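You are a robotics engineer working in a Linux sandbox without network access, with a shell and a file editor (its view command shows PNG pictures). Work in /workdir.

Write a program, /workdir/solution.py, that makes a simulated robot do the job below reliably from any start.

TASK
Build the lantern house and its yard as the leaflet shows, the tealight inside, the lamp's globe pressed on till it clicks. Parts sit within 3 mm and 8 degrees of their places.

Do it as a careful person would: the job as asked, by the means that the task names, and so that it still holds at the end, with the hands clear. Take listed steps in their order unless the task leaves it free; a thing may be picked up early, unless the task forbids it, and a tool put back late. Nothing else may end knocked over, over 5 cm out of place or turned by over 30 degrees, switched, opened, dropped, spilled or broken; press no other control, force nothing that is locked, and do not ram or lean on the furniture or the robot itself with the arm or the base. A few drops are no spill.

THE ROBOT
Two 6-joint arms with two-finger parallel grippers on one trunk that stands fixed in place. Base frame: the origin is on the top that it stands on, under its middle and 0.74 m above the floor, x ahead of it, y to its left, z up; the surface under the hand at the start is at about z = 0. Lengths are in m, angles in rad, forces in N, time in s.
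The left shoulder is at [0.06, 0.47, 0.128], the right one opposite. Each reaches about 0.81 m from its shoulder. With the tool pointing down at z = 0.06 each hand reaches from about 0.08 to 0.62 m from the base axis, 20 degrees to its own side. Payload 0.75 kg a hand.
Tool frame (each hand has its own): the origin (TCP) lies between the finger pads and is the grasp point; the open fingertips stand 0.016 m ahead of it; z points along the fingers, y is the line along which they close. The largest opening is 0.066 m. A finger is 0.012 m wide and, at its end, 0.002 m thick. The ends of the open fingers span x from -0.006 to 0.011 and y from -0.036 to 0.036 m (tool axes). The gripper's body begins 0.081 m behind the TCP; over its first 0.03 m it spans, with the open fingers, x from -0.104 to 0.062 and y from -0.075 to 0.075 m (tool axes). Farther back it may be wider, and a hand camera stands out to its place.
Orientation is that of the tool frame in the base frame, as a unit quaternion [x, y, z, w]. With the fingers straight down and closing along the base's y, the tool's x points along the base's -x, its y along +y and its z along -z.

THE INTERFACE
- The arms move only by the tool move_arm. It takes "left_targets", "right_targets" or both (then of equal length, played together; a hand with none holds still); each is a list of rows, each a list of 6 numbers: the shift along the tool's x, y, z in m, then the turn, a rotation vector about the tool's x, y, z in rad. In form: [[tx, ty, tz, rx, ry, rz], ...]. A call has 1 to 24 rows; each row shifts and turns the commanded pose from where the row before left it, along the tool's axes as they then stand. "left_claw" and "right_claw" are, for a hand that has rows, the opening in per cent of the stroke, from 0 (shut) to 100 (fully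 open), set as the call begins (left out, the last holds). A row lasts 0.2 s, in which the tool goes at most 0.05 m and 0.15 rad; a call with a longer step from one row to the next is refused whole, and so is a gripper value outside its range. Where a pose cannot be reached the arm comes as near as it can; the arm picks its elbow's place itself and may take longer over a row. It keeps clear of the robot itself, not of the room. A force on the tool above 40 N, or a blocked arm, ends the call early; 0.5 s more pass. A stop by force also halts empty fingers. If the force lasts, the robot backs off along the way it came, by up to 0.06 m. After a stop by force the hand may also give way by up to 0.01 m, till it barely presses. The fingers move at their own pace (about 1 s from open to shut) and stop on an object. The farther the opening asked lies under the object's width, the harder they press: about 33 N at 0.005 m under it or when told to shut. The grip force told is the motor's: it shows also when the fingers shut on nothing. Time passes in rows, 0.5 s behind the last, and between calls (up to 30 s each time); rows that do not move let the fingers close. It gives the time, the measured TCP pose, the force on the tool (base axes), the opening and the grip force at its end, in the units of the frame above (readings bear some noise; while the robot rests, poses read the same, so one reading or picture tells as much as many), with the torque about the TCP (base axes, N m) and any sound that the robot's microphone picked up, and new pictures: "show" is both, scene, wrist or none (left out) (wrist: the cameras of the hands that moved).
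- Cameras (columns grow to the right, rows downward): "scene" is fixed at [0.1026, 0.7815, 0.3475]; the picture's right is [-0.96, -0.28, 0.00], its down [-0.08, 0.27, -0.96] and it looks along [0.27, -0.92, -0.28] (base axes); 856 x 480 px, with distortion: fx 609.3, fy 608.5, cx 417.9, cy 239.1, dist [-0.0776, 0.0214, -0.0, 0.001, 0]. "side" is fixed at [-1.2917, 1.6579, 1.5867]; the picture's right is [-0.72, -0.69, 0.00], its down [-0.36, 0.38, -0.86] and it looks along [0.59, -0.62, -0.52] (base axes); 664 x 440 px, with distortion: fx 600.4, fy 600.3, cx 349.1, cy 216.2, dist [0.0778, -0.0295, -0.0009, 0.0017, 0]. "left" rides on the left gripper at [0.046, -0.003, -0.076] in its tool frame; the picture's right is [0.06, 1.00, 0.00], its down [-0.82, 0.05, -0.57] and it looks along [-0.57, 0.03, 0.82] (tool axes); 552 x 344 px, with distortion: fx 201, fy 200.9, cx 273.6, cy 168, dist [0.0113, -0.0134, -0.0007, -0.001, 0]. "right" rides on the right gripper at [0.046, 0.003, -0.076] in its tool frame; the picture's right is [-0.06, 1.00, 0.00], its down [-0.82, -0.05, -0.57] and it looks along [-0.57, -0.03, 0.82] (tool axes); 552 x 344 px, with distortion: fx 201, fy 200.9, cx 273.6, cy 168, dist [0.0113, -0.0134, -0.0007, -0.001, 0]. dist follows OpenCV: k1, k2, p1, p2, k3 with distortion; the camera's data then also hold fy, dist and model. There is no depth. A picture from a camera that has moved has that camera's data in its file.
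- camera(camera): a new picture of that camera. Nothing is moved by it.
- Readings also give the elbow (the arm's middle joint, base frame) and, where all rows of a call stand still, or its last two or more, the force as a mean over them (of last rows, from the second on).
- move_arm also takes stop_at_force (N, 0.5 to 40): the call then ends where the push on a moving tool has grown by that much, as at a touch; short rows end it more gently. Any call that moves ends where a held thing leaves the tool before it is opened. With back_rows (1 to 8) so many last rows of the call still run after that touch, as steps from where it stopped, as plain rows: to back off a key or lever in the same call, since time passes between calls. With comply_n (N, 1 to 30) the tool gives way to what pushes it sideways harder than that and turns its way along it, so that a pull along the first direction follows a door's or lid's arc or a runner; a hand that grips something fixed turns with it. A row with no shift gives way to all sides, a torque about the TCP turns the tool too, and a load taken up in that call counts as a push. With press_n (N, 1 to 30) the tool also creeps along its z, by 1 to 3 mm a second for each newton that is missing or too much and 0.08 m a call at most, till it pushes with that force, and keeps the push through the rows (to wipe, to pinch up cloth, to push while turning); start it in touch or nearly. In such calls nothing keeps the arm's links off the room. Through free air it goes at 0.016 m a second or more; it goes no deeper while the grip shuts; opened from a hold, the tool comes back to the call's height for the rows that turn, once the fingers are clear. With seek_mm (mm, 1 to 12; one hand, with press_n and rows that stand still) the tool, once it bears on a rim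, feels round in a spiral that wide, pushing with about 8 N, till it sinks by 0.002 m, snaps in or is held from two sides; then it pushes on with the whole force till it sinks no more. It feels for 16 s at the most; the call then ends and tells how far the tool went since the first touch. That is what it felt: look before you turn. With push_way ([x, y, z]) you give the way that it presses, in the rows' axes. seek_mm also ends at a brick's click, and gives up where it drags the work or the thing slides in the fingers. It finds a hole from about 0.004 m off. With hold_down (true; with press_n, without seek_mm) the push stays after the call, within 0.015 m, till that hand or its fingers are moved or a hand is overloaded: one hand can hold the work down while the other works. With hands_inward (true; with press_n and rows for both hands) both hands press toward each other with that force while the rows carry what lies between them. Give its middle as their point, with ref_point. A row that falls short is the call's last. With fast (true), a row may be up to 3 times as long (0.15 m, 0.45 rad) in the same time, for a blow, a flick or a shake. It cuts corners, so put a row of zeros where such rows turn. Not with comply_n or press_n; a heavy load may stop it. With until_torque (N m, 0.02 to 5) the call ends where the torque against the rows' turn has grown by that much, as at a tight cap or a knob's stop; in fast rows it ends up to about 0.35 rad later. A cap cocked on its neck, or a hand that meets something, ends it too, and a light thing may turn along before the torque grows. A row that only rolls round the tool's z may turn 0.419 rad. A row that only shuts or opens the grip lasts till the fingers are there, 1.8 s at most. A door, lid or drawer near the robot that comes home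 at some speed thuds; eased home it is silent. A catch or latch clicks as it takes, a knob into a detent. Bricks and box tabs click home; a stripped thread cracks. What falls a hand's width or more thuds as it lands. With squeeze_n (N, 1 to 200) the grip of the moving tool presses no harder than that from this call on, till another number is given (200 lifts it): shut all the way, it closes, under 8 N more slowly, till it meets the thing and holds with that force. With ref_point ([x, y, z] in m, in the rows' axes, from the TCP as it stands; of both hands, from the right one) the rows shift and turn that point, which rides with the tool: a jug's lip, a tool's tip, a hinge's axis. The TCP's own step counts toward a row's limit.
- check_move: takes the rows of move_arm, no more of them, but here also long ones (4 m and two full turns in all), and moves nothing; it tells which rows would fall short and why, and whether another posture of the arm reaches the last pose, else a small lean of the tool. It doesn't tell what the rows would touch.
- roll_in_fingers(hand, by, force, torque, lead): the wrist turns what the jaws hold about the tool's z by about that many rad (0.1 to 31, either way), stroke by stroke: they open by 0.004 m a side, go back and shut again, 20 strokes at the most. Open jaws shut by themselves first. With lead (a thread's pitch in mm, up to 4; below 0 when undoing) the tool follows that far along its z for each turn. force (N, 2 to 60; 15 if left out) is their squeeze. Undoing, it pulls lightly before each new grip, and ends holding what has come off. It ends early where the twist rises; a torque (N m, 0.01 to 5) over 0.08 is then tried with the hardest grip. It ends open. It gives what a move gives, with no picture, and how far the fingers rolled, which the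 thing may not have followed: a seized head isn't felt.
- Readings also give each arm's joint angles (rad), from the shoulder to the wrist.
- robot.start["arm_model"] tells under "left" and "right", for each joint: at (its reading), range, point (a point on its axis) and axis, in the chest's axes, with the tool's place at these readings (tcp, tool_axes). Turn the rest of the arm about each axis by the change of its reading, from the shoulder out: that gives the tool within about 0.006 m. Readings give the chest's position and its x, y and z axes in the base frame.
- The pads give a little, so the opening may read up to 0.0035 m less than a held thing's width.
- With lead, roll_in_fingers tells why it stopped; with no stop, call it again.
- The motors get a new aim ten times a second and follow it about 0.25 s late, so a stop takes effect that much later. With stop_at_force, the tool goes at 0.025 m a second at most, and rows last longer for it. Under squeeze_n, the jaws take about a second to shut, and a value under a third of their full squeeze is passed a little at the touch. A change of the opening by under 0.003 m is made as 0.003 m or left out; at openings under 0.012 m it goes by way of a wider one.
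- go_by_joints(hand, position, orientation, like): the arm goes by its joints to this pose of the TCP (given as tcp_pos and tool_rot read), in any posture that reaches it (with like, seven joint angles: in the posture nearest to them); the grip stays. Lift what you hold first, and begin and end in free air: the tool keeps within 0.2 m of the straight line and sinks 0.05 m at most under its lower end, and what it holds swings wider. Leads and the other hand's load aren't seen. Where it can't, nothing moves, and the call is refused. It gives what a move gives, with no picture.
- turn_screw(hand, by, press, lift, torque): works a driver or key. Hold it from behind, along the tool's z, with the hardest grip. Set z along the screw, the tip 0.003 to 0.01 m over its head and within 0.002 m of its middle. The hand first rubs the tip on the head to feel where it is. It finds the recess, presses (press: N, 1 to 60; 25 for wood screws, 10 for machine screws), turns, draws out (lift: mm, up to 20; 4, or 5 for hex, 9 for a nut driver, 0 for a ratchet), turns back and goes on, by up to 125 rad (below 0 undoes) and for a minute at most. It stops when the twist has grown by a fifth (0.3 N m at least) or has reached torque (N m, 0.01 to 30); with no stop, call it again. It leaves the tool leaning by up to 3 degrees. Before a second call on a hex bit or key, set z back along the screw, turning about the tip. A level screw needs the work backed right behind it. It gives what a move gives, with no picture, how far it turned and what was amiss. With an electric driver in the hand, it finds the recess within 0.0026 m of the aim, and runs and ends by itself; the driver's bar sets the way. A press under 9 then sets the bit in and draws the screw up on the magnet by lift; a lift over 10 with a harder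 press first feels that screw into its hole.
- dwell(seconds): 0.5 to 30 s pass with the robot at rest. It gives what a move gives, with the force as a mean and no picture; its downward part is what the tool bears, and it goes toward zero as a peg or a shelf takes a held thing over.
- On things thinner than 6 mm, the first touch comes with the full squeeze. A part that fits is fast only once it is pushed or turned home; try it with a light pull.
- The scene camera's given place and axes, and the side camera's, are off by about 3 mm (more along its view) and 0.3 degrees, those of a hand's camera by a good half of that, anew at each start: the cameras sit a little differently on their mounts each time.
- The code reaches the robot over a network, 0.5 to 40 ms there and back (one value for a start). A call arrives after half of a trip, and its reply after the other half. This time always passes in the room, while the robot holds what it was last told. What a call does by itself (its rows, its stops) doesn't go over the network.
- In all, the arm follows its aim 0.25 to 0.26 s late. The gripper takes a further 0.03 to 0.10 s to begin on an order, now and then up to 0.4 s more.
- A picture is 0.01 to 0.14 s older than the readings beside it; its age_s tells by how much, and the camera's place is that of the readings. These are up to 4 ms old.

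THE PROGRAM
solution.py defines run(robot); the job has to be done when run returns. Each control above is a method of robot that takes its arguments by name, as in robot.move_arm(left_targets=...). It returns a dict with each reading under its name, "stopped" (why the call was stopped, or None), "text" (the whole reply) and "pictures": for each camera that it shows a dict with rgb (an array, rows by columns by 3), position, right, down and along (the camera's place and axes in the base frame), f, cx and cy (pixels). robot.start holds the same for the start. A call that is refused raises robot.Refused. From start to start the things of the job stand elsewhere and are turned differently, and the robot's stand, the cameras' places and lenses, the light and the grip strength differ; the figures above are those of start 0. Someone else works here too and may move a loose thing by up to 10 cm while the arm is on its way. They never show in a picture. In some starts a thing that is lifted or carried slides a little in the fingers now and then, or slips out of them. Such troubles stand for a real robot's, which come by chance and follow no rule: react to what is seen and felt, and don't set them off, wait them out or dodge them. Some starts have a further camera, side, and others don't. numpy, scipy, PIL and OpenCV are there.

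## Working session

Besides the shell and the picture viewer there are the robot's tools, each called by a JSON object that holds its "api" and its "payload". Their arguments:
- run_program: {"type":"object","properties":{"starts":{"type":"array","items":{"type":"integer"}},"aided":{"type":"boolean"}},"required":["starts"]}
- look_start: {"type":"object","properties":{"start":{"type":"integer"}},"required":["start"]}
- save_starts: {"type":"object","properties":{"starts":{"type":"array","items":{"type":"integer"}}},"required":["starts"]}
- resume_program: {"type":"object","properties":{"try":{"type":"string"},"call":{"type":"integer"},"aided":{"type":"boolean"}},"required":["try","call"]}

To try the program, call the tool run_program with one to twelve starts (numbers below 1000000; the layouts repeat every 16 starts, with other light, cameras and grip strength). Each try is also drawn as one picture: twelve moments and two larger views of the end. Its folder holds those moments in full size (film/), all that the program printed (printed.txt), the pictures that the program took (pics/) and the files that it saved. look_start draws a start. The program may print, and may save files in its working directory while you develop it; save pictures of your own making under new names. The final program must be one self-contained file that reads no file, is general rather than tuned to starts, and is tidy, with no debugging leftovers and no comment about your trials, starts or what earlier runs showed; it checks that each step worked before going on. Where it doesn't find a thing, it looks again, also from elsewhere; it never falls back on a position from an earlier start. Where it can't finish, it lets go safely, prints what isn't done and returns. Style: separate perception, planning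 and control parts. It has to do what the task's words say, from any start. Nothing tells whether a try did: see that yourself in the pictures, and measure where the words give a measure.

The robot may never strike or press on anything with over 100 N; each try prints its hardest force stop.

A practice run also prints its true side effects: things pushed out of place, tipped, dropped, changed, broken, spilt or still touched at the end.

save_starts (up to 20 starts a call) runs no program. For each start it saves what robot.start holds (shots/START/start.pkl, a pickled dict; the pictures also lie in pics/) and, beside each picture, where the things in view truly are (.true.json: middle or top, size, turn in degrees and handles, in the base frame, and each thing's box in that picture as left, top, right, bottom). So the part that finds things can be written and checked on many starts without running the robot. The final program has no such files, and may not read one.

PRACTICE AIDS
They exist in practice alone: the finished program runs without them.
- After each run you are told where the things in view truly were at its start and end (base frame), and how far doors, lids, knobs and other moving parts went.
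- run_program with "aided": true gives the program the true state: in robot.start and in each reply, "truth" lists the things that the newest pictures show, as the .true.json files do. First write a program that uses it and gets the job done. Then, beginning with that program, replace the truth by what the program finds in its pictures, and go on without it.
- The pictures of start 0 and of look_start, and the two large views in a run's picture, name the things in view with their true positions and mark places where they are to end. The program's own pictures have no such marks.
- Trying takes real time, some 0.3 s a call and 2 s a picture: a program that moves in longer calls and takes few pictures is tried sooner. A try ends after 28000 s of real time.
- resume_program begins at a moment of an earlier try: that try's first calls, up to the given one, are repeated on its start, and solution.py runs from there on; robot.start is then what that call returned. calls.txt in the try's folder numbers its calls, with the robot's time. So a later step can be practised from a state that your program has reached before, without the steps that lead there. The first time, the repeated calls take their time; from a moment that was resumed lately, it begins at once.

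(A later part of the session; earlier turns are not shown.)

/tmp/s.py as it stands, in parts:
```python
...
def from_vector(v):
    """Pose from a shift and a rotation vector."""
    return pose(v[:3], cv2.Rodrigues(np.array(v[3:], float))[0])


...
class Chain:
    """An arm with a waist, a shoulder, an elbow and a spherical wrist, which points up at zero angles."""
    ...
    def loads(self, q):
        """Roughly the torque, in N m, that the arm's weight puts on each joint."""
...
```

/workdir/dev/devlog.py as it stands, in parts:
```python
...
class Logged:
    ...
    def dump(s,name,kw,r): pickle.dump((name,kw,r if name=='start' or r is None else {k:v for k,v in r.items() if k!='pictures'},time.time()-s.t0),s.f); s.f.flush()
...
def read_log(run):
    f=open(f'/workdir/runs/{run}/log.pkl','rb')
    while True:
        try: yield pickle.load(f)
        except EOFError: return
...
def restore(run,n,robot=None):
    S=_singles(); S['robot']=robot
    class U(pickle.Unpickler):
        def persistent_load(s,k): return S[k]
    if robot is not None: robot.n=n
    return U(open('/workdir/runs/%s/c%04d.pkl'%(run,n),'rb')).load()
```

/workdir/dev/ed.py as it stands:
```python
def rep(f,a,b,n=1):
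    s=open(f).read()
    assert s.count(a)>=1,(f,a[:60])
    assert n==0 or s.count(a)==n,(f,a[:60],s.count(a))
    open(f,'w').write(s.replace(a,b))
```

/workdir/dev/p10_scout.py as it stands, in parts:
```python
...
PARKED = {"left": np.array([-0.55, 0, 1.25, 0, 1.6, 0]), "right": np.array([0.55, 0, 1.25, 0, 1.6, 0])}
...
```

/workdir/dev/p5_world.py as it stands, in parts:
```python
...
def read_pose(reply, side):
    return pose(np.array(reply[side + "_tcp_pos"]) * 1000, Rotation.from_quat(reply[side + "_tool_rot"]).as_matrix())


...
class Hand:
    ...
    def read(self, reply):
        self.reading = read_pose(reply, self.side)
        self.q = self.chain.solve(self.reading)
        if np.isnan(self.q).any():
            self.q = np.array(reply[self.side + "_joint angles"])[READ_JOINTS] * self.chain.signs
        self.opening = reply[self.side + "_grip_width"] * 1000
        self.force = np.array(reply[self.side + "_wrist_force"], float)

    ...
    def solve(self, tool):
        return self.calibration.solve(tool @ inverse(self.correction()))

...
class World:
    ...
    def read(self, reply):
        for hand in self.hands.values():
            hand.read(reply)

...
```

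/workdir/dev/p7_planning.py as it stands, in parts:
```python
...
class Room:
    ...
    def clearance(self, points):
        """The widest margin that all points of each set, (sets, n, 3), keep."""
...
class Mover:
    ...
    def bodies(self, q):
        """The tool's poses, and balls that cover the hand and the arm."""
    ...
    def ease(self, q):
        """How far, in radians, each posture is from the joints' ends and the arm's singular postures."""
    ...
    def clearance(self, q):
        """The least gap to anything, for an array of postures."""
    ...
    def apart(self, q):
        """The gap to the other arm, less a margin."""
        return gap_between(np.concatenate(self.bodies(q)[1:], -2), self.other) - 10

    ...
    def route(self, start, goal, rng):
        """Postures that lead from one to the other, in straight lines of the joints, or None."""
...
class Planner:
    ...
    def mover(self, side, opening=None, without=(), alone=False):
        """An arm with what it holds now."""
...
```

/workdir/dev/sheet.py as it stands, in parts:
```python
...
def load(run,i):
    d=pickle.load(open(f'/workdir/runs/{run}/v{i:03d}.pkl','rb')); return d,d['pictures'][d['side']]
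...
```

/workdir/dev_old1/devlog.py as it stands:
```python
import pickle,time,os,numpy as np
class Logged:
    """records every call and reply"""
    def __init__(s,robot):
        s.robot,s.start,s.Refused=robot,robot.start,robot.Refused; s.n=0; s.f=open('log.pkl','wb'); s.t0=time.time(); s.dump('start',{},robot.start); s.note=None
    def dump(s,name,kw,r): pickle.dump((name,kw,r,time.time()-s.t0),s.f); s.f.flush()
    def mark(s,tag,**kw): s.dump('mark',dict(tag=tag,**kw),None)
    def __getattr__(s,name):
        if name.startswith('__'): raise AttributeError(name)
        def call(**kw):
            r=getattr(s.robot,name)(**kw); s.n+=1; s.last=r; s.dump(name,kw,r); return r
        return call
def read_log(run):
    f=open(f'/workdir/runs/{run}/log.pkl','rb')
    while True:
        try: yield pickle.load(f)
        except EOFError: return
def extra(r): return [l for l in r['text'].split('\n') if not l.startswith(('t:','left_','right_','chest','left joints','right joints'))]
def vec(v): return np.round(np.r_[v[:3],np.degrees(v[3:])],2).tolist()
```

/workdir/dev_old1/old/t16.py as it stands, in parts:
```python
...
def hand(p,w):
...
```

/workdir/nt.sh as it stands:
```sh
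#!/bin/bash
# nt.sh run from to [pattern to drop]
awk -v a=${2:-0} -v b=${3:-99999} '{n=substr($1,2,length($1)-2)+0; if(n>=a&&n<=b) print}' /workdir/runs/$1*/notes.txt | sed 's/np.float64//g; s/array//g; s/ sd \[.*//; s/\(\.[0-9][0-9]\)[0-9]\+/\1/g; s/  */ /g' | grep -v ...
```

```bash
cd /workdir; ./nt.sh 021_start42 18 40 'miss|lower|survey' | cut -c1-130; echo;  ./nt.sh 021_start46 18 50 'miss|lower|survey' | cut -c1-130; echo; ./nt.sh 021_start36 357 390 'miss|lower|=====' | cut -c1-160
```

```text
[18] view 7 right m 0.92 n 229 [0.03, -0.0, 2.0, 0.0, 0.0, 0.0]
[18] fit roof m 0.91 n 202 [0.11, 1.85, -1.35, -3.99, 7.81, -2.98]
[18] fit roof m 1.00 n 218 [-0.07, -1.8, -1.4, 3.9, -7.73, -2.96]
[18] fit tealight m 0.00 n 0 [0.0, 0.0, 0.0, 0.0, 0.0, 0.0]
[18] fit tealight m 0.10 n 10 [-1.48, 1.6, -0.49, 3.6, 0.39, -0.19]
[18] fit tealight m 0.10 n 10 [-0.14, 0.53, -0.03, 0.01, -0.0, -0.01]
[18] fit tealight m 0.18 n 12 [0.65, -0.78, -0.11, -0.64, -1.31, 0.08]
[18] fit tealight m 0.13 n 9 [0.1, -0.11, -0.01, -0.0, -0.0, 0.01]
[18] fit tealight m 0.11 n 10 [-0.13, -3.41, 0.22, 0.65, 0.03, 0.02]
[18] fit tealight m 0.12 n 11 [-0.26, -0.28, 0.02, 0.0, 0.0, -0.01]
[18] fit tealight m 0.13 n 17 [1.35, -0.28, -0.72, 1.17, 0.06, -0.5]
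[18] fit tealight m 0.20 n 26 [1.16, -2.06, 0.8, 3.99, 0.02, -0.51]
[18] fit tealight m 1.00 n 28 [0.16, -0.6, -0.11, -1.61, 1.31, -0.07]
[18] fit tealight m 1.00 n 29 [-0.1, -0.04, 0.0, -0.0, 0.01, -0.03]
[18] fit tealight m 0.00 n 0 [0.0, 0.0, 0.0, 0.0, 0.0, 0.0]
[18] fit tealight m 0.72 n 50 [-1.88, 1.24, -0.53, -1.55, 0.71, 0.58]
[18] fit tealight m 0.81 n 56 [-0.15, 0.05, -0.01, -0.0, -0.0, 0.08]
[18] fit chimney m 0.00 n 0 [0.0, 0.0, 0.0, 0.0, 0.0, 0.0]
[18] fit chimney m 0.19 n 4 [-1.39, 0.4, 0.44, 0.62, -0.12, 0.02]
[18] fit chimney m 0.00 n 0 [0.0, 0.0, 0.0, 0.0, 0.0, 0.0]
[18] fit chimney m 0.00 n 0 [0.0, 0.0, 0.0, 0.0, -0.0, -0.0]
[18] fit chimney m 0.90 n 43 [-0.32, -0.31, -0.08, -0.12, 0.68, 0.01]
[18] fit chimney m 0.88 n 42 [-0.04, -0.03, -0.0, -0.0, 0.01, -0.01]
[18] fit globe m 0.47 n 9 [0.67, 1.99, 0.13, 0.13, -0.02, -0.14]
[18] fit globe m 0.81 n 17 [-0.49, 0.58, -0.01, 0.01, -0.24, 0.02]
[18] fit globe m 0.52 n 11 [-4.01, 0.17, 0.14, 0.1, 0.16, 0.01]
[18] ===== tealight 182s
[20] view 8 right m 0.87 n 132 [0.13, -0.09, 58.0, 0.0, 0.0, -0.05]
[22] view 9 right m 0.90 n 143 [0.0, 0.0, 0.0, 0.0, 0.0, 0.0]
[22] fit tealight m 0.85 n 262 [-0.53, -0.49, -0.3, -0.65, -1.63, 0.75]
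[22] fit tealight m 0.71 n 230 [0.2, -0.15, -0.04, 0.02, -0.02, 0.06]
[22] find tealight ((3.11), 0.84, 262, ([-204.57, -171.89, 26.2 ]), ([-0.01, 0.03, 1. ]))
[22] plan tealight right 2.50 direct 2.50 [ 0. 0. 16.] [ 0.13 -0.03 -0.99]
[24] view 10 right m 0.93 n 215 [-0.07, 0.04, 72.0, 0.0, 0.0, 0.03]
[24] fit tealight m 0.04 n 6 [-0.15, -0.53, -0.0, 0.07, 0.0, -0.02]
[24] fit tealight m 0.04 n 7 [-0.3, -0.05, -0.0, 0.0, -0.0, -0.04]
[24] TROUBLE the tealight is not where it was
[24] ===== trouble 214s
[26] view 11 right m 0.81 n 212 [-0.04, -0.02, 59.0, 0.0, 0.0, 0.03]
[26] find tealight None
[29] view 12 left m 0.73 n 338 [-0.03, -0.15, 167.0, 0.0, 0.0, -0.01]
[29] find tealight None
[31] view 13 left m 0.86 n 459 [0.03, -0.04, 368.0, 0.0, 0.0, 0.01]
[31] fit tealight m 0.19 n 18 [-0.66, -0.02, 0.05, 0.22, 1.04, 0.13]
[31] fit tealight m 0.21 n 20 [-0.19, -0.11, 0.0, -0.0, 0.0, 0.06]
[31] find tealight None
[33] view 14 left m 0.81 n 682 [0.06, 0.01, 440.0, 0.0, 0.0, -0.05]
[33] fit tealight m 0.35 n 14 [-1.79, 0.29, 0.15, -0.81, -2.02, -0.04]
[33] fit tealight m 0.17 n 6 [-0.26, 0.07, 0.01, 0.0, -0.0, -0.0]
[33] fit tealight m 0.51 n 50 [-1.86, 0.79, -0.14, -0.81, -1.66, 0.01]
[33] fit tealight m 0.17 n 5 [0.34, 1.0, -1.28, -0.52, -1.17, -0.29]
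[33] find tealight None
[35] view 15 left m 0.91 n 430 [0.04, -0.0, 271.0, 0.0, 0.0, 0.04]
[35] fit tealight m 0.00 n 0 [0.0, 0.0, 0.0, 0.0, 0.0, 0.0]
[35] fit tealight m 0.14 n 7 [-0.13, -0.74, 0.03, -1.22, 0.08, 0.24]
[35] fit tealight m 0.24 n 15 [-0.57, 1.42, 0.89, 2.63, 2.47, 0.42]
[35] find tealight None
[38] view 16 right m 0.96 n 311 [0.03, -0.06, 46.0, 0.0, 0.0, 0.04]
[38] find tealight None
[40] view 17 right m 0.91 n 648 [0.02, -0.05, 520.0, 0.0, 0.0, -0.0]
[40] fit tealight m 0.35 n 44 [0.13, 0.18, 1.09, -2.81, 0.33, -0.32]
[40] fit tealight m 0.61 n 31 [1.46, -1.4, -0.09, 1.15, -2.02, 0.27]
[40] fit tealight m 0.42 n 14 [0.58, 0.15, -0.1, -1.01, 0.64, -0.12]
[40] find tealight None

[18] view 7 right m 0.94 n 388 [-0.14, -0.07, 136.0, 0.0, 0.0, 0.05]
[18] fit roof m 0.92 n 179 [-5.84, -2.02, -1.31, 2.67, 1.8, -2.1]
[18] fit roof m 0.99 n 191 [5.8, 1.92, -1.37, -2.49, -1.86, -2.1]
[18] fit tealight m 0.67 n 41 [-0.96, 0.9, 0.79, 1.34, -1.37, 0.22]
[18] fit tealight m 0.39 n 23 [-0.92, -0.63, -0.68, -1.47, 2.3, -0.41]
[18] fit tealight m 0.70 n 45 [0.05, 0.44, -0.4, -1.73, 6.11, 0.77]
[18] fit tealight m 0.18 n 7 [0.04, -0.26, -0.39, 0.04, 0.52, -0.02]
[18] fit tealight m 0.26 n 19 [0.08, 0.6, -0.6, -0.03, -0.66, 0.04]
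[18] fit tealight m 0.29 n 12 [0.34, -0.26, 0.11, 0.2, 0.8, 0.03]
[18] fit tealight m 0.31 n 29 [1.58, 0.13, 0.72, -3.15, 1.43, 0.42]
[18] fit tealight m 0.38 n 20 [0.89, 0.34, 0.48, 3.23, 0.1, -0.01]
[18] fit tealight m 0.00 n 0 [0.0, 0.0, 0.0, 0.0, 0.0, 0.0]
[18] fit tealight m 0.00 n 0 [0.0, 0.0, 0.0, 0.0, 0.0, 0.0]
[18] fit tealight m 0.13 n 15 [-1.55, -0.02, -0.03, 0.19, 0.16, 0.11]
[18] fit tealight m 0.12 n 14 [-0.11, 0.23, 0.0, 0.0, -0.0, 0.06]
[18] fit tealight m 0.13 n 16 [0.88, 1.15, 0.05, -3.26, -0.03, 0.55]
[18] fit tealight m 0.12 n 14 [0.33, -0.16, 0.0, -0.0, -0.0, 0.05]
[18] fit tealight m 0.10 n 5 [-0.28, -0.21, -0.2, -0.27, 0.64, 0.11]
[18] fit tealight m 0.46 n 23 [3.82, -1.46, 1.05, -7.24, -6.79, -0.85]
[18] fit tealight m 0.45 n 19 [-0.58, 1.72, 0.49, 3.43, 0.2, -0.64]
[18] fit tealight m 0.66 n 37 [0.08, 0.29, -0.56, 3.15, 4.67, -0.09]
[18] fit tealight m 0.47 n 21 [-0.07, -0.23, -0.98, 5.57, -2.8, -0.01]
[18] fit tealight m 0.34 n 31 [0.16, 1.03, 1.07, -5.76, 0.43, 0.05]
[18] fit tealight m 0.30 n 17 [-2.26, -2.24, -0.13, 1.24, -0.92, -0.11]
[18] fit tealight m 0.26 n 14 [-0.35, 0.19, 0.0, 0.01, 0.0, -0.01]
[18] fit tealight m 0.31 n 12 [-0.26, 2.61, -0.61, -2.48, -0.14, -0.1]
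[18] fit tealight m 0.50 n 2 [-1.11, 0.1, -1.11, 0.67, 3.01, -0.06]
[18] fit tealight m 0.79 n 26 [-1.36, 1.74, -0.19, -1.27, 3.13, -0.08]
[18] fit tealight m 0.80 n 4 [-0.91, 0.04, -1.02, 1.76, 1.72, -0.4]
[18] fit tealight m 0.19 n 4 [-0.01, -0.07, 0.04, 0.12, 0.03, 0.01]
[18] fit chimney m 0.00 n 0 [0.0, 0.0, 0.0, 0.0, 0.0, 0.0]
[18] fit chimney m 0.00 n 0 [0.0, 0.0, 0.0, 0.0, 0.0, 0.0]
[18] fit chimney m 0.25 n 9 [-1.05, 0.43, -1.07, -6.61, -4.53, 0.08]
[18] fit chimney m 0.22 n 4 [-0.89, 0.7, 1.26, -1.98, -2.09, 0.08]
[18] fit chimney m 0.30 n 9 [1.17, -0.52, 0.43, 1.54, 1.4, 0.15]
[18] fit chimney m 0.39 n 14 [0.39, 2.8, -0.57, -1.8, 1.91, 0.05]
[18] fit chimney m 0.00 n 0 [0.0, 0.0, 0.0, 0.0, 0.0, 0.0]
[18] fit chimney m 0.25 n 17 [3.09, -1.5, -0.69, 7.6, 4.42, -0.24]
[18] fit chimney m 0.00 n 0 [0.0, 0.0, 0.0, 0.0, 0.0, 0.0]
[18] fit chimney m 0.00 n 0 [0.0, 0.0, 0.0, 0.0, 0.0, 0.0]
[18] fit chimney m 0.00 n 0 [0.0, 0.0, 0.0, 0.0, 0.0, 0.0]
[18] fit chimney m 0.00 n 0 [0.0, 0.0, 0.0, 0.0, 0.0, 0.0]
[18] fit chimney m 0.00 n 0 [0.0, 0.0, 0.0, 0.0, 0.0, 0.0]
[18] fit chimney m 0.28 n 11 [-0.28, 0.18, -0.34, -1.54, -0.77, 0.06]
[18] fit chimney m 0.17 n 8 [0.39, -0.11, 0.82, -4.88, 3.6, 0.29]
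[18] fit chimney m 0.00 n 0 [0.0, 0.0, 0.0, 0.0, 0.0, 0.0]
[18] fit chimney m 1.00 n 52 [-0.5, 0.26, 0.06, 3.22, -1.99, 0.25]
[18] fit chimney m 0.91 n 52 [-0.35, -0.61, -0.0, 0.02, -0.01, -0.0]
[18] fit globe m 0.00 n 0 [0.0, 0.0, 0.0, 0.0, 0.0, 0.0]
[18] fit globe m 0.00 n 0 [0.0, 0.0, 0.0, 0.0, 0.0, 0.0]
[18] fit globe m 0.00 n 0 [0.0, 0.0, 0.0, 0.0, 0.0, 0.0]
[18] fit globe m 0.00 n 0 [0.0, -0.0, 0.0, 0.0, 0.0, -0.0]
[18] fit globe m 0.00 n 0 [0.0, 0.0, 0.0, 0.0, 0.0, 0.0]
[18] fit globe m 0.00 n 0 [0.0, -0.0, 0.0, 0.0, 0.0, -0.0]
[18] fit globe m 0.00 n 0 [0.0, 0.0, 0.0, 0.0, 0.0, 0.0]
[18] fit globe m 0.17 n 5 [-0.24, 3.18, 0.06, 0.04, -0.05, 0.21]
[18] fit globe m 0.00 n 0 [0.0, 0.0, 0.0, 0.0, 0.0, 0.0]
[18] fit globe m 1.00 n 30 [0.78, -0.08, 0.12, 0.18, -0.21, 0.3]
[18] ===== tealight 186s
[22] view 8 left m 0.86 n 399 [0.1, -0.21, 164.0, 0.0, 0.0, 0.18]
[24] view 9 left m 0.84 n 512 [-0.04, 0.02, 391.0, 0.0, 0.0, -0.09]
[24] fit tealight m 0.20 n 43 [0.23, 0.35, -0.93, -3.17, 1.89, 0.76]
[24] find tealight None
[26] view 10 left m 0.88 n 600 [-0.18, -0.15, 423.0, 0.0, 0.0, -0.01]
[26] fit tealight m 0.53 n 44 [0.35, -0.26, -3.01, 13.86, -9.14, 0.92]
[26] fit tealight m 0.33 n 22 [1.5, -0.87, -0.9, -0.13, 3.91, 0.23]
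[26] fit tealight m 0.25 n 18 [0.15, 0.47, -0.03, -0.69, -0.43, 0.0]
[26] find tealight None
[28] view 11 left m 0.80 n 572 [-0.03, 0.02, 389.0, 0.0, 0.0, 0.02]
[28] fit tealight m 0.34 n 14 [-1.09, 0.97, 0.24, 2.93, 3.18, -0.21]
[28] fit tealight m 0.36 n 16 [0.18, -0.66, 1.91, -2.4, 0.29, 0.07]
[28] fit tealight m 0.25 n 9 [0.32, 0.03, -0.0, -0.11, -0.52, 0.07]
[28] find tealight None
[30] view 12 left m 0.82 n 479 [0.02, -0.03, 350.0, 0.0, 0.0, -0.01]
[30] find tealight None
[32] view 13 left m 0.85 n 546 [0.04, 0.03, 363.0, 0.0, 0.0, 0.08]
[32] fit tealight m 0.22 n 11 [1.0, -1.26, -0.4, -2.59, -1.29, 0.65]
[32] fit tealight m 0.28 n 17 [-0.79, 0.29, 0.48, 0.19, 1.49, 0.08]
[32] fit tealight m 0.19 n 12 [0.02, -1.4, -0.08, -1.09, 0.11, 0.29]
[32] find tealight None
[35] view 14 right m 0.93 n 505 [-0.0, -0.11, 250.0, 0.0, 0.0, -0.01]
[35] fit tealight m 0.38 n 16 [1.18, 0.39, 1.86, 6.16, -1.1, 0.08]
[35] fit tealight m 0.16 n 7 [0.37, -1.6, -0.99, 1.24, 0.61, -0.26]
[35] fit tealight m 0.32 n 11 [0.13, 0.57, 1.65, 2.65, -0.18, -0.36]
[35] find tealight None
[37] view 15 right m 0.90 n 682 [0.01, -0.04, 547.0, 0.0, 0.0, -0.01]
[37] fit tealight m 0.55 n 18 [-0.82, -3.09, 0.11, 2.22, 0.12, -0.03]
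[37] fit tealight m 0.39 n 45 [0.2, -0.01, 0.5, -1.0, -1.12, -0.07]
[37] fit tealight m 0.27 n 19 [-0.27, 0.13, 1.12, 2.21, 1.04, -0.08]
[37] find tealight None
[39] view 16 right m 0.83 n 612 [-0.04, -0.06, 322.0, 0.0, 0.0, -0.02]
[39] fit tealight m 0.14 n 10 [0.16, -0.47, -0.85, -1.72, -1.54, 0.0]
[39] fit tealight m 0.09 n 6 [-0.44, 0.41, -1.0, 0.98, 2.67, -0.12]
[39] fit tealight m 0.20 n 14 [-1.05, 0.48, -0.86, 0.41, 3.53, -0.22]
[39] find tealight None
[41] view 17 right m 0.93 n 340 [-0.11, -0.1, 122.0, 0.0, 0.0, 0.04]
[41] fit tealight m 0.19 n 9 [-1.38, -0.46, -1.11, -0.31, 0.84, -0.18]
[41] fit tealight m 0.18 n 7 [0.25, -0.56, 0.94, -0.29, -0.69, 0.03]
[41] fit tealight m 0.32 n 15 [-1.12, 0.08, -0.41, 0.27, 0.4, -0.2]
[41] find tealight None
[41] TROUBLE the tealight was not found
[41] ===== trouble 279s
[44] view 18 left m 0.75 n 326 [0.06, -0.07, 156.0, 0.0, 0.0, 0.19]
[44] fit tealight m 0.29 n 19 [-1.1, -0.14, -0.06, -0.16, 1.6, -0.1]
[44] fit tealight m 0.23 n 30 [-3.26, 1.12, -0.14, 1.63, 1.13, -0.29]
[44] fit tealight m 0.24 n 33 [-0.24, -0.08, 0.0, -0.0, 0.01, 0.1]
[44] fit tealight m 0.22 n 10 [0.05, 0.0, -0.81, -0.18, -0.35, -0.01]
[44] find tealight None
[46] view 19 left m 0.65 n 226 [-0.05, 0.01, 55.0, 0.0, 0.0, -0.06]
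[46] fit tealight m 0.20 n 14 [0.61, 0.6, 0.13, -2.17, 2.91, -0.53]
[46] fit tealight m 0.11 n 8 [0.36, -0.56, -0.02, -0.01, -0.0, -0.0]
[46] fit tealight m 0.21 n 9 [-0.97, 0.34, 0.15, -0.46, 0.06, -0.51]
[46] fit tealight m 0.17 n 7 [-0.65, 0.63, 0.02, 0.0, 0.0, -0.03]
[46] fit tealight m 0.18 n 12 [2.64, -0.45, 0.18, 0.37, -1.11, 0.1]
[46] fit tealight m 0.24 n 16 [0.26, -0.6, -0.02, 0.0, -0.01, -0.04]
[46] find tealight None
[48] view 20 left m 0.88 n 634 [0.04, -0.07, 435.0, 0.0, 0.0, -0.0]
[48] fit tealight m 0.26 n 19 [2.33, -0.88, 0.41, -1.35, -3.51, 0.28]
[48] find tealight None
[50] view 21 left m 0.82 n 578 [0.16, -0.02, 409.0, 0.0, 0.0, 0.07]
[50] fit tealight m 0.22 n 21 [-0.77, -2.69, 1.77, -2.13, -0.37, -0.64]
[50] fit tealight m 0.07 n 7 [-1.0, -0.55, 0.31, -0.15, 0.39, 0.3]
[50] fit tealight m 0.19 n 19 [0.69, -0.99, -0.55, -1.9, -2.63, -0.33]
[50] find tealight None

[357] view 96 left m 0.80 n 96 [0.01, -0.0, 81.0, 0.0, 0.0, -0.03]
[357] fit tabbed fir half 3 m 0.98 n 344 [0.02, -0.15, -0.02, -0.16, -0.08, -0.48]
[357] RESULT tabbed fir half 3 [0.27 0.02 0.51]
[357] plan pointed fir half 1 right 4.52 direct 4.52 [ 0. 0. 62.] [-0.87 0. -0.5 ]
[359] view 97 right m 0.94 n 209 [0.0, 0.0, 0.0, 0.0, 0.0, 0.0]
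[359] fit pointed fir half 1 m 1.00 n 71 [1.72, 0.19, -0.02, 0.16, 1.33, -0.07]
[364] closed pointed fir half 1 3.20 4
[368] view 98 right m 0.85 n 153 [-0.24, -0.06, 40.0, 0.0, 0.0, -0.01]
[368] TROUBLE no view of the pointed fir half 1
[372] view 99 right m 0.83 n 159 [-0.25, -0.0, 49.0, 0.0, 0.0, -0.03]
[372] TROUBLE no view of the pointed fir half 1
[376] view 100 right m 0.91 n 170 [-0.11, -0.02, 54.0, 0.0, 0.0, -0.03]
[376] TROUBLE no view of the pointed fir half 1
[380] view 101 right m 0.85 n 170 [-0.1, -0.0, 59.0, 0.0, 0.0, 0.02]
[380] TROUBLE no view of the pointed fir half 1
[383] right hand out of reach, approached as far as the arm can: row 2 (row 2: the arm would meet the other arm; short by 0.00 m and 0.07 rad) the left forearm 
[383] TROUBLE the right arm was stopped: None
[384] the left forearm leant on something, up to 22 N
[385] the left forearm leant on something, up to 21 N
[386] right hand out of reach, approached as far as the arm can: row 9 (row 9: the arm would meet the other arm; short by 0.03 m and 0.05 rad) the left forearm 
[386] TROUBLE the right arm was stopped: None
[387] the left forearm leant on something, up to 16 N stopped in row 6 (right hand): the force on the tool passed its limit at 40 N (the readings are from after
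[387] TROUBLE the right arm was stopped: stopped in row 6 (right hand): the force on the tool passed its limit at 40 N (the readings are from after the stop) (h
```

```bash
cd /workdir/dev; grep -h "would meet\|leant" ../runs/021*/notes.txt | cut -c1-330 | head -3; cat > t17.py <<'EOF'
from p11_job import *
from devlog import read_log
b=restore('021_start36',380)
log=[e for e in read_log('021_start36')]
for n in (357,366,380,381,382,383,384,385,386,387):
    b.world.read(log[n][2]); m=b.planner.mover('right'); q=m.hand.q
    A=np.concatenate(m.bodies(q)[1:]); B=m.other
    d=np.linalg.norm(A[:,None,:3]-B[None,:,:3],axis=2)-A[:,None,3]-B[None,:,3]; i,j=np.unravel_index(d.argmin(),d.shape)
    print(n,list(log[n][1])[0],len(log[n][1].get('right_targets',[])),'gap %.0f'%d.min(),i,len(A),j,len(B),A[i],B[j],q)
print(b.world.hands['left'].q)
EOF
python t17.py
```

```text
[383] right hand out of reach, approached as far as the arm can: row 2 (row 2: the arm would meet the other arm; short by 0.008 m and 0.07 rad) the left forearm leant on something, up to 12 N
[384] the left forearm leant on something, up to 22 N
[385] the left forearm leant on something, up to 21 N
357 left_targets 0 gap 52 0 33 0 32 [-41.3  -75.83 108.84  47.75] [-134.15  -98.89   61.84    7.  ] [ 0.86  0.25  1.58  0.09  1.25 -0.73]
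366 right_targets 16 gap 59 25 33 15 32 [-246.42 -228.94  260.38   48.  ] [-245.13 -143.79  145.05   36.  ] [ 1.24  0.83  0.81 -1.03  1.29 -1.7 ]
380 right_targets 1 gap 56 25 33 15 32 [-246.53 -226.42  256.47   48.  ] [-245.11 -143.75  142.94   36.  ] [ 1.25  0.84  0.78 -1.03  1.3  -1.71]
381 right_targets 4 gap 52 25 33 15 32 [-245.55 -224.05  252.02   48.  ] [-244.91 -143.75  142.54   36.  ] [ 1.25  0.86  0.7  -1.01  1.34 -1.78]
382 right_targets 24 gap -17 11 33 13 32 [-201.95  -66.3   179.61   31.  ] [-210.42  -68.04  135.68   31.  ] [ 1.46  0.33  1.66 -0.62  1.2   1.57]
383 right_targets 3 gap -16 11 33 13 32 [-207.84  -73.62  176.99   31.  ] [-215.95  -71.2   132.23   31.  ] [ 1.46  0.31  1.7  -0.62  1.19  1.67]
384 left_targets 0 gap -17 11 33 13 32 [-208.56  -76.41  174.69   31.  ] [-215.29  -72.25  130.31   31.  ] [ 1.46  0.3   1.71 -0.62  1.19  1.71]
385 right_targets 7 gap -0 0 33 13 32 [-151.4   -35.73  157.14   47.75] [-218.34  -72.91  139.63   31.  ] [ 1.47  0.22  1.58 -0.54  1.41  1.65]
386 right_targets 11 gap -41 0 33 13 32 [-187.6   -45.96  138.36   47.75] [-213.69  -69.83  124.03   31.  ] [ 1.55  0.16  1.72 -0.52  1.32  1.96]
387 right_targets 12 gap -39 0 33 13 32 [-176.76  -44.86  145.68   47.75] [-200.74  -75.49  136.41   31.  ] [ 1.43  0.16  1.62 -0.31  1.39  1.38]
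[-1.59  0.92  1.07  1.26  1.14 -0.51]
```

View /workdir/runs/021_start36/film.png

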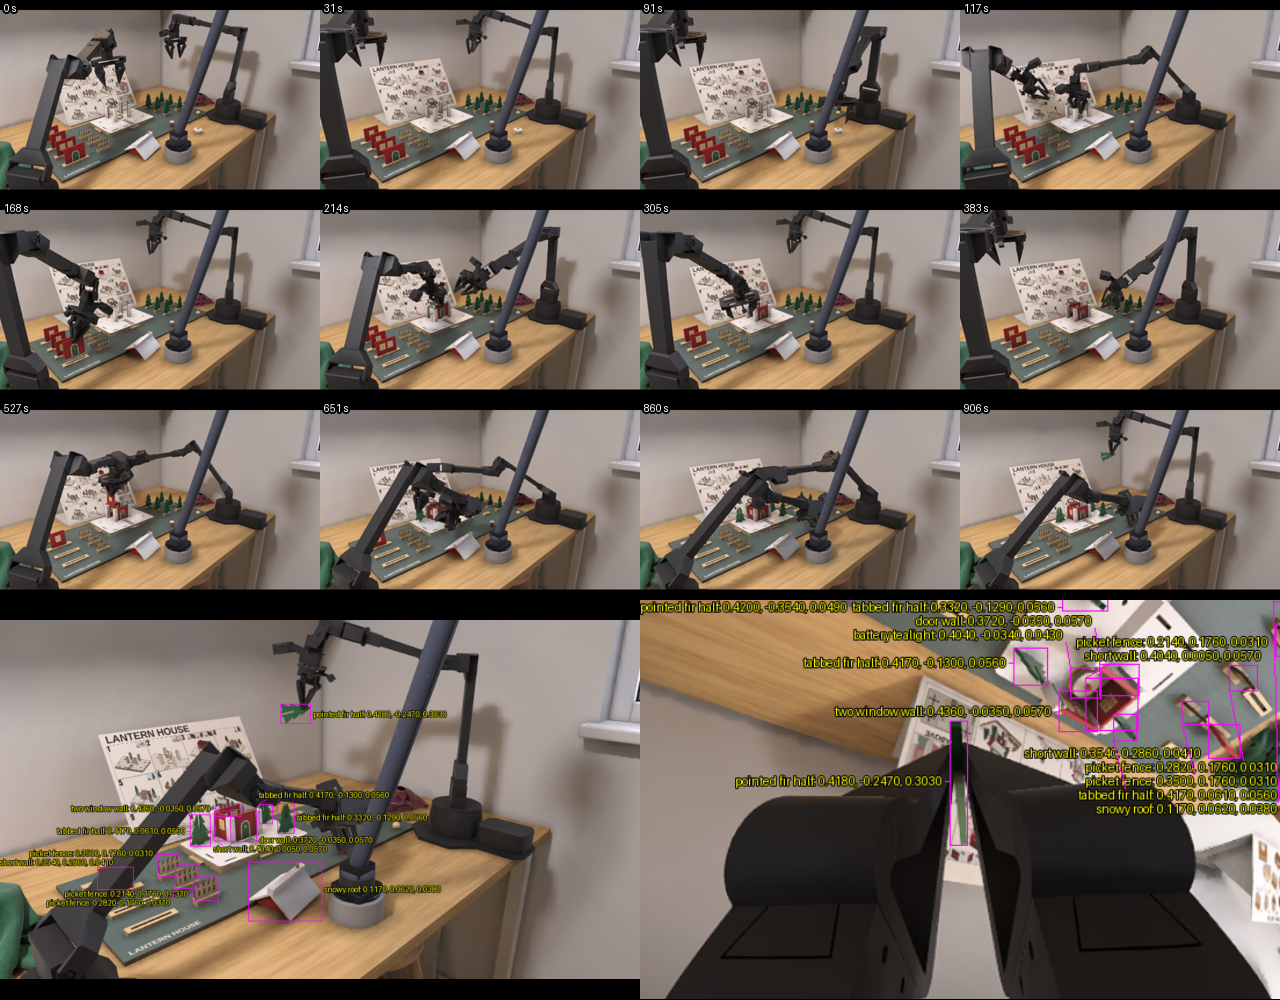

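```bash
cd /workdir/dev; cat > t17.py <<'EOF'
from p11_job import *
from devlog import read_log
import time
b=restore('021_start36',380); b.planner=Planner(b.world)
log=[e for e in read_log('021_start36')]
for n in (357,380,len(log)-1):
    b.world.read(log[n][2]); m=b.planner.mover('left'); q=m.hand.q; t=time.time()
    r=m.route(q,PARKED['left'],np.random.default_rng(0))
    print(n,q,m.ease(q),m.clearance(q[None]),r and len(r),'%.1f'%(time.time()-t), b.world.hands['right'].q)
    print([ (a,m.clearance((q-(0,a,0,0,0,0))[None])[0].round(), m.apart(q-(0,a,0,0,0,0)).round()) for a in (.06,.1,.15,.22,.3,.5)])
EOF
python t17.py | sed 's/np.float64//g'
```

```text
357 [-1.57  0.89  1.09  1.28  1.15 -0.73] 0.2551095581006631 [18.] None 3.7 [ 0.86  0.25  1.58  0.09  1.25 -0.73]
[(0.06, (18.0), (32.0)), (0.1, (18.0), (31.0)), (0.15, (12.0), (15.0)), (0.22, (-6.0), (-6.0)), (0.3, (2.0), (2.0)), (0.5, (-1.0), (62.0))]
380 [-1.57  0.89  1.08  1.27  1.15 -0.73] 0.24711157472944595 [18.] None 2.1 [ 1.25  0.84  0.78 -1.03  1.3  -1.71]
[(0.06, (16.0), (16.0)), (0.1, (-5.0), (-5.0)), (0.15, (-33.0), (-33.0)), (0.22, (-69.0), (-69.0)), (0.3, (-57.0), (-57.0)), (0.5, (-1.0), (16.0))]
390 [-1.57  0.89  1.02  1.23  1.17 -0.33] 0.24872468334736636 [18.] 1 0.0 [ 0.55 -0.    1.28  0.01  1.59  0.  ]
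[(0.06, (18.0), (172.0)), (0.1, (18.0), (181.0)), (0.15, (12.0), (183.0)), (0.22, (8.0), (166.0)), (0.3, (3.0), (155.0)), (0.5, (5.0), (129.0))]
```

```bash
cd /workdir/dev; cat > slides.py <<'EOF'
import re,sys,glob
for d in sorted(glob.glob('../runs/%s*'%sys.argv[1])):
    out=[]; cur=None
    for l in open(d+'/notes.txt'):
        l=l.replace('np.float64','')
        m=re.match(r'\[\d+\] closed (.*) ([\d.]+) ([\d.]+)',l)
        if m: cur=m.group(1); out.append('| '+cur.replace(' fir half ','').replace(' ','')[:4]+(cur[-1] if cur[-1].isdigit() else '')); continue
        if 'RESULT' in l or 'TROUBLE' in l: cur=None
        m=re.match(r'\[\d+\] fit (.*) m ([\d.]+) n \d+ (\[.*?\])',l)
        if m and m.group(1)==cur:
            v=eval(m.group(3)); out.append('%.0f'%v[2]+('(%.0f°)'%v[4] if abs(v[4])>2.5 else ''))
        if 'set ' in l and cur: out.append('s')
    print(d[-2:],re.sub(r's \S+ \|','|',' '.join(out)).replace(' s','').replace('-0','0'))
EOF
python slides.py 021; python slides.py 020; python slides.py 019
```

```text
33 | teal 2(3°) -1(-5°) | wall1 0 2 | wall2 -1(-4°) -1 | wall3 1 -1 | wall4 -2 0 | tabb1 0 0 | tabb2 0 1 | tabb3 -1 0 | poin1 0 0
35 | teal 1 -1 | wall1 0 0 | wall2 1 0 | wall3 3 0 | wall4 2 -4 | tabb1 0 0 | tabb2 0 0 | tabb3 -1 1 | poin1 0 | poin2 0 0 0 0 0 -1 | poin3 -1 1 | fenc1 0 0 | fenc2 -1 1 | fenc3 -1 1 | lamp 0 0 | glob 3 2 1 2 -1 0 0 -1 1 1 0 0 | glob | roof -6 -1 | chim 1 -1 1
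36 | teal -1 -2(3°) | wall1 0 1 | wall2 5 0 | wall4 1 2(4°) | tabb1 -4(6°) -2 | tabb2 0 0 | tabb3 -1 0 | poin1
38 | teal 1 0 | wall1 0 0 | wall2 4 -1 | wall3 1 0 | wall4 2 -1 | tabb1 0 0 | tabb2 0(3°) 0 | tabb3 -1 -6 | poin1 0 0 | poin2 -7 0 | poin3 -1 0 | fenc1 1 -1 | fenc2 0 0 | fenc3 -1 0 | lamp 0 0 | roof -4 -3(4°) 0 0 | chim
40 | teal 2 -2(-3°) | wall1 -1 0 | wall2 -1 -1 | wall3 0 1 | wall4 0 0 | tabb1 0 1 | tabb2 -1 0 | tabb3 0 0 | poin1 0 0
42 | teal 0 1 | wall1 -1 1 | wall3 -2(4°) 0 | wall4 0 -1 | tabb1 -4 -1 | tabb2 -1 0 | tabb3 -1 1 | poin1 -1 -5 0 0 0 0 | poin2 0 0 | poin3 0 -4 | fenc1 -3 -1 | fenc2 -1 1 | fenc3 0 0 | lamp 0 0 | glob 0 0 2
43 | teal -3(8°) 3 -1(-5°) 2 | wall1 0 -5 | wall3 1 -1 | wall4 2 1 | tabb1 -1 1 | tabb2 -1 0 | tabb3 -1 0 | poin1 1(-3°) | poin2 -5 -1 | poin3 0 0 | fenc1 1 0 | fenc2 0 0 | fenc3 0 0 | lamp 0 0 0
46 | teal 1 0 | wall1 1 0 | wall2 0 0 | wall3 4 | wall3 -2 0 | wall4 1 0 | tabb1 0 1(-14°) 0 0 | tabb2 -1 0 | tabb3 -1 1 | poin1 -1 -1 1 0 | poin2 0 0 | poin3 -6 0 | fenc1 0 0 | fenc2 -3 0 | fenc3 0 -4(-20°) 0 0 | lamp 1 0 | glob 4 0 1 0 0 0 0 0 -1 2 0 2 | roof
t0 | glob -2 0 | roof 1 -1 0 0 | chim 0 0 1
t0 | tabb1 0 0 | tabb2 0 0 | tabb3 -1 0(5°) | poin1 0 0 0 0 | poin2 0 0 | poin3 -1 0 | fenc1 1 -1 | fenc2 0 0 | fenc3 0(3°) 7 -6 1 | lamp -1 0 | glob -2 0 | glob
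```

```bash
cd /workdir/dev; cat jl2.py; cat > jl3.py <<'EOF'
from p11_job import *
from devlog import read_log
import glob,pickle
D=[]
for d in sorted(glob.glob('../runs/021*')):
    run=d.split('/')[-1]; log=[e for e in read_log(run)]; st=log[0][2]
    for s in SIDES:
        ch=Chain(st,s); cmd=read_pose(st,s); qprev=ch.solve(cmd); aimprev=qprev
        for n,(name,kw,r,t) in enumerate(log[1:],1):
            rows=kw.get(s+'_targets')
            if not rows: continue
            aims=[]
            for row in rows: cmd=cmd@from_vector(np.array(row)*(1000,1000,1000,1,1,1)); aims.append(ch.solve(cmd))
            q=ch.solve(read_pose(r,s))
            if r['stopped'] or 'as far as' in r['text']: cmd=read_pose(r,s)
            else: D.append(dict(run=run,s=s,n=n,aims=np.array([aimprev]+aims),q0=qprev,q=q,load=ch.loads(q),kw=[k for k in kw if 'targ' not in k]))
            qprev=q; aimprev=ch.solve(cmd)
pickle.dump(D,open('/tmp/D.pkl','wb'))
EOF
python jl3.py; cat > jl4.py <<'EOF'
import pickle,numpy as np
np.set_printoptions(suppress=True,precision=1,linewidth=200)
D=[d for d in pickle.load(open('/tmp/D.pkl','rb')) if not np.isnan(d['aims']).any()]
print(len(D))
for j in range(6):
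    for sg in (-1,1):
        out=[]
        for lo,hi in ((.002,.006),(.006,.02),(.02,.1),(.1,9)):
            v=[]
            for d in D:
                a=d['aims'][:,j]
                if len(a)<3: continue
                dd=np.diff(a)*sg
                k=len(dd)
                while k>0 and dd[k-1]>-1e-5:k-=1
                run=(a[-1]-a[k])*sg
                mv=(d['q'][j]-d['q0'][j])*sg if k==0 else run-[.005,.042,.014,.008,.012,.008][j]
                if lo<mv<hi and run>0: v.append(((a[-1]-d['q'][j])*1e3,d['load'][j]))
            v=np.array(v); A=np.c_[np.ones(len(v)),v[:,1]]; c=np.linalg.lstsq(A,v[:,0],rcond=None)[0]; r=v[:,0]-A@c
            out.append('n%4d %6.1f±%4.1f (load %5.1f)'%(len(v),np.median(v[:,0]),1.48*np.median(abs(r-np.median(r))),c[1]))
        print(j,sg,' | '.join(out))
EOF
python jl4.py
```

```text
"""replays commanded poses of a log: prints aim-q per joint"""
from p11_job import *
from devlog import *
import sys
def replay(run,base):
    b=restore(run,base); cmd={s:b.arms[s].commanded for s in SIDES}; n=base; prev={s:b.world.hands[s].q for s in SIDES}
    for name,kw,r,t in list(read_log(run))[1:]:
        n+=1
        for s in SIDES:
            if s+'_targets' not in kw: continue
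            h=b.world.hands[s]; aims=[h.chain.solve(cmd[s])]
            for row in kw[s+'_targets']:
                cmd[s]=cmd[s]@from_vector(np.array(row)*(1e3,1e3,1e3,1,1,1)); aims.append(h.chain.solve(cmd[s]))
            h.read(r)
            yield n,s,np.array(aims),prev[s],h.q,h,r
            prev[s]=h.q
            if r['stopped']: cmd[s]=h.reading
if __name__=='__main__':
  for n,s,aims,q0,q,h,r in replay(sys.argv[1],int(sys.argv[2])):
    if int(sys.argv[3])<=n<=int(sys.argv[4]) and np.ptp(aims,axis=0).max()>1e-6:
        print(n,s[0],len(aims)-1,'lead',np.round(1e3*(aims[-1]-q)).astype(int),'moved',np.round(1e3*(q-q0)).astype(int),'sh',np.round(1e3*(aims[:,1]-q[1])).astype(int)[:9],'L%.1f'%h.chain.loads(q)[1],'F',h.force.round().astype(int))
4704
0 -1 n 502   -4.4± 3.6 (load   0.0) | n 420   -4.5± 4.0 (load   0.0) | n 111   -2.9± 3.2 (load   0.0) | n 356   -3.0± 5.4 (load   0.0)
0 1 n 260    2.1± 2.5 (load   0.0) | n 175    2.3± 2.4 (load   0.0) | n 106    2.0± 3.2 (load   0.0) | n 334   -0.2± 5.4 (load   0.0)
1 -1 n  38  -28.4± 7.3 (load  -3.5) | n  85  -32.0± 9.1 (load  -3.9) | n 258  -25.3± 6.8 (load  -3.8) | n 295  -17.3± 7.5 (load  -2.7)
1 1 n 280    9.2± 7.2 (load  -0.7) | n 864    9.4± 7.7 (load  -1.4) | n 563    8.7± 8.1 (load  -1.7) | n 357    8.2± 7.4 (load  -0.6)
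2 -1 n  12   -1.3± 7.0 (load -11.1) | n  49    0.7± 8.2 (load   2.9) | n 253   -8.4± 8.7 (load  -0.8) | n 447   -8.9±10.6 (load  -2.2)
2 1 n  94   14.7±13.4 (load   1.0) | n1021    7.9±10.4 (load   0.7) | n 679    5.6±11.5 (load   0.9) | n 414    5.2± 6.3 (load  -1.9)
3 -1 n 157   -0.6± 5.6 (load  -7.0) | n 755    0.6± 8.6 (load   0.7) | n 128    0.8± 9.1 (load   5.1) | n 412   -1.4± 9.4 (load  -0.1)
3 1 n 141    1.8± 5.0 (load  -2.5) | n 564    3.1± 6.3 (load   0.5) | n 119    1.9± 6.8 (load  -1.0) | n 401    4.6± 9.2 (load   6.4)
4 -1 n  45   -6.7± 9.1 (load   5.7) | n 562   -5.9± 6.5 (load   0.4) | n1178   -4.2± 7.5 (load  -3.3) | n 464   -5.3± 7.1 (load   4.0)
4 1 n  12   -5.6± 6.9 (load  -2.3) | n  23    1.9± 7.8 (load  -4.5) | n 232    3.5± 8.2 (load  -2.4) | n 426    5.6± 7.3 (load   2.7)
5 -1 n 105   -6.5± 6.0 (load   2.2) | n 556   -4.4± 5.7 (load  62.9) | n 184   -3.4± 7.2 (load  89.8) | n 442   -5.5± 8.7 (load  52.7)
5 1 n 109    0.3± 5.8 (load 337.7) | n 698    0.4± 6.0 (load -186.6) | n 257    1.2± 8.3 (load -24.9) | n 482    1.2± 8.4 (load -59.4)
```

```bash
cd /workdir; ls; wc -l dev/*.py; cat solution.py; cat nt.sh; cat ed.py
```

```text
dev
dev_old1
nt.sh
pics
runs
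shots
solution.py
start0
v
whole.py
    47 dev/ba.py
    11 dev/build.py
    14 dev/cam.py
    36 dev/chain.py
    46 dev/devlog.py
     5 dev/ed.py
    74 dev/gmodel.py
    20 dev/jl.py
    21 dev/jl2.py
    18 dev/jl3.py
    21 dev/jl4.py
    48 dev/kin.py
    12 dev/ov.py
    13 dev/ov2.py
   134 dev/p10_scout.py
   260 dev/p11_job.py
   264 dev/p1_geometry.py
   127 dev/p2_models.py
   247 dev/p3_vision.py
   156 dev/p4_kinematics.py
   262 dev/p5_world.py
   223 dev/p6_finding.py
   261 dev/p7_planning.py
   250 dev/p8_grips.py
   143 dev/p9_control.py
    17 dev/plot.py
     8 dev/sh2.py
    15 dev/sheet.py
    13 dev/slides.py
    13 dev/t1.py
    12 dev/t10.py
    11 dev/t11.py
     7 dev/t12.py
    12 dev/t13.py
    25 dev/t14.py
    12 dev/t15.py
    12 dev/t16.py
    10 dev/t17.py
    10 dev/t2.py
    14 dev/t3.py
    20 dev/t4.py
     7 dev/t5.py
    23 dev/t6.py
    16 dev/t7.py
    23 dev/t8.py
     8 dev/t9.py
    34 dev/viz.py
    11 dev/vw.py
    90 dev/xlib.py
  3136 total
import sys; sys.path.insert(0,'/workdir/dev')
from p11_job import *
#!/bin/bash
# nt.sh run from to [pattern to drop]
awk -v a=${2:-0} -v b=${3:-99999} '{n=substr($1,2,length($1)-2)+0; if(n>=a&&n<=b) print}' /workdir/runs/$1*/notes.txt | sed 's/np.float64//g; s/array//g; s/ sd \[.*//; s/\(\.[0-9][0-9]\)[0-9]\+/\1/g; s/  */ /g' | grep -vE "${4:-zzzz}" | cut -c1-200cat: ed.py: No such file or directory
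```

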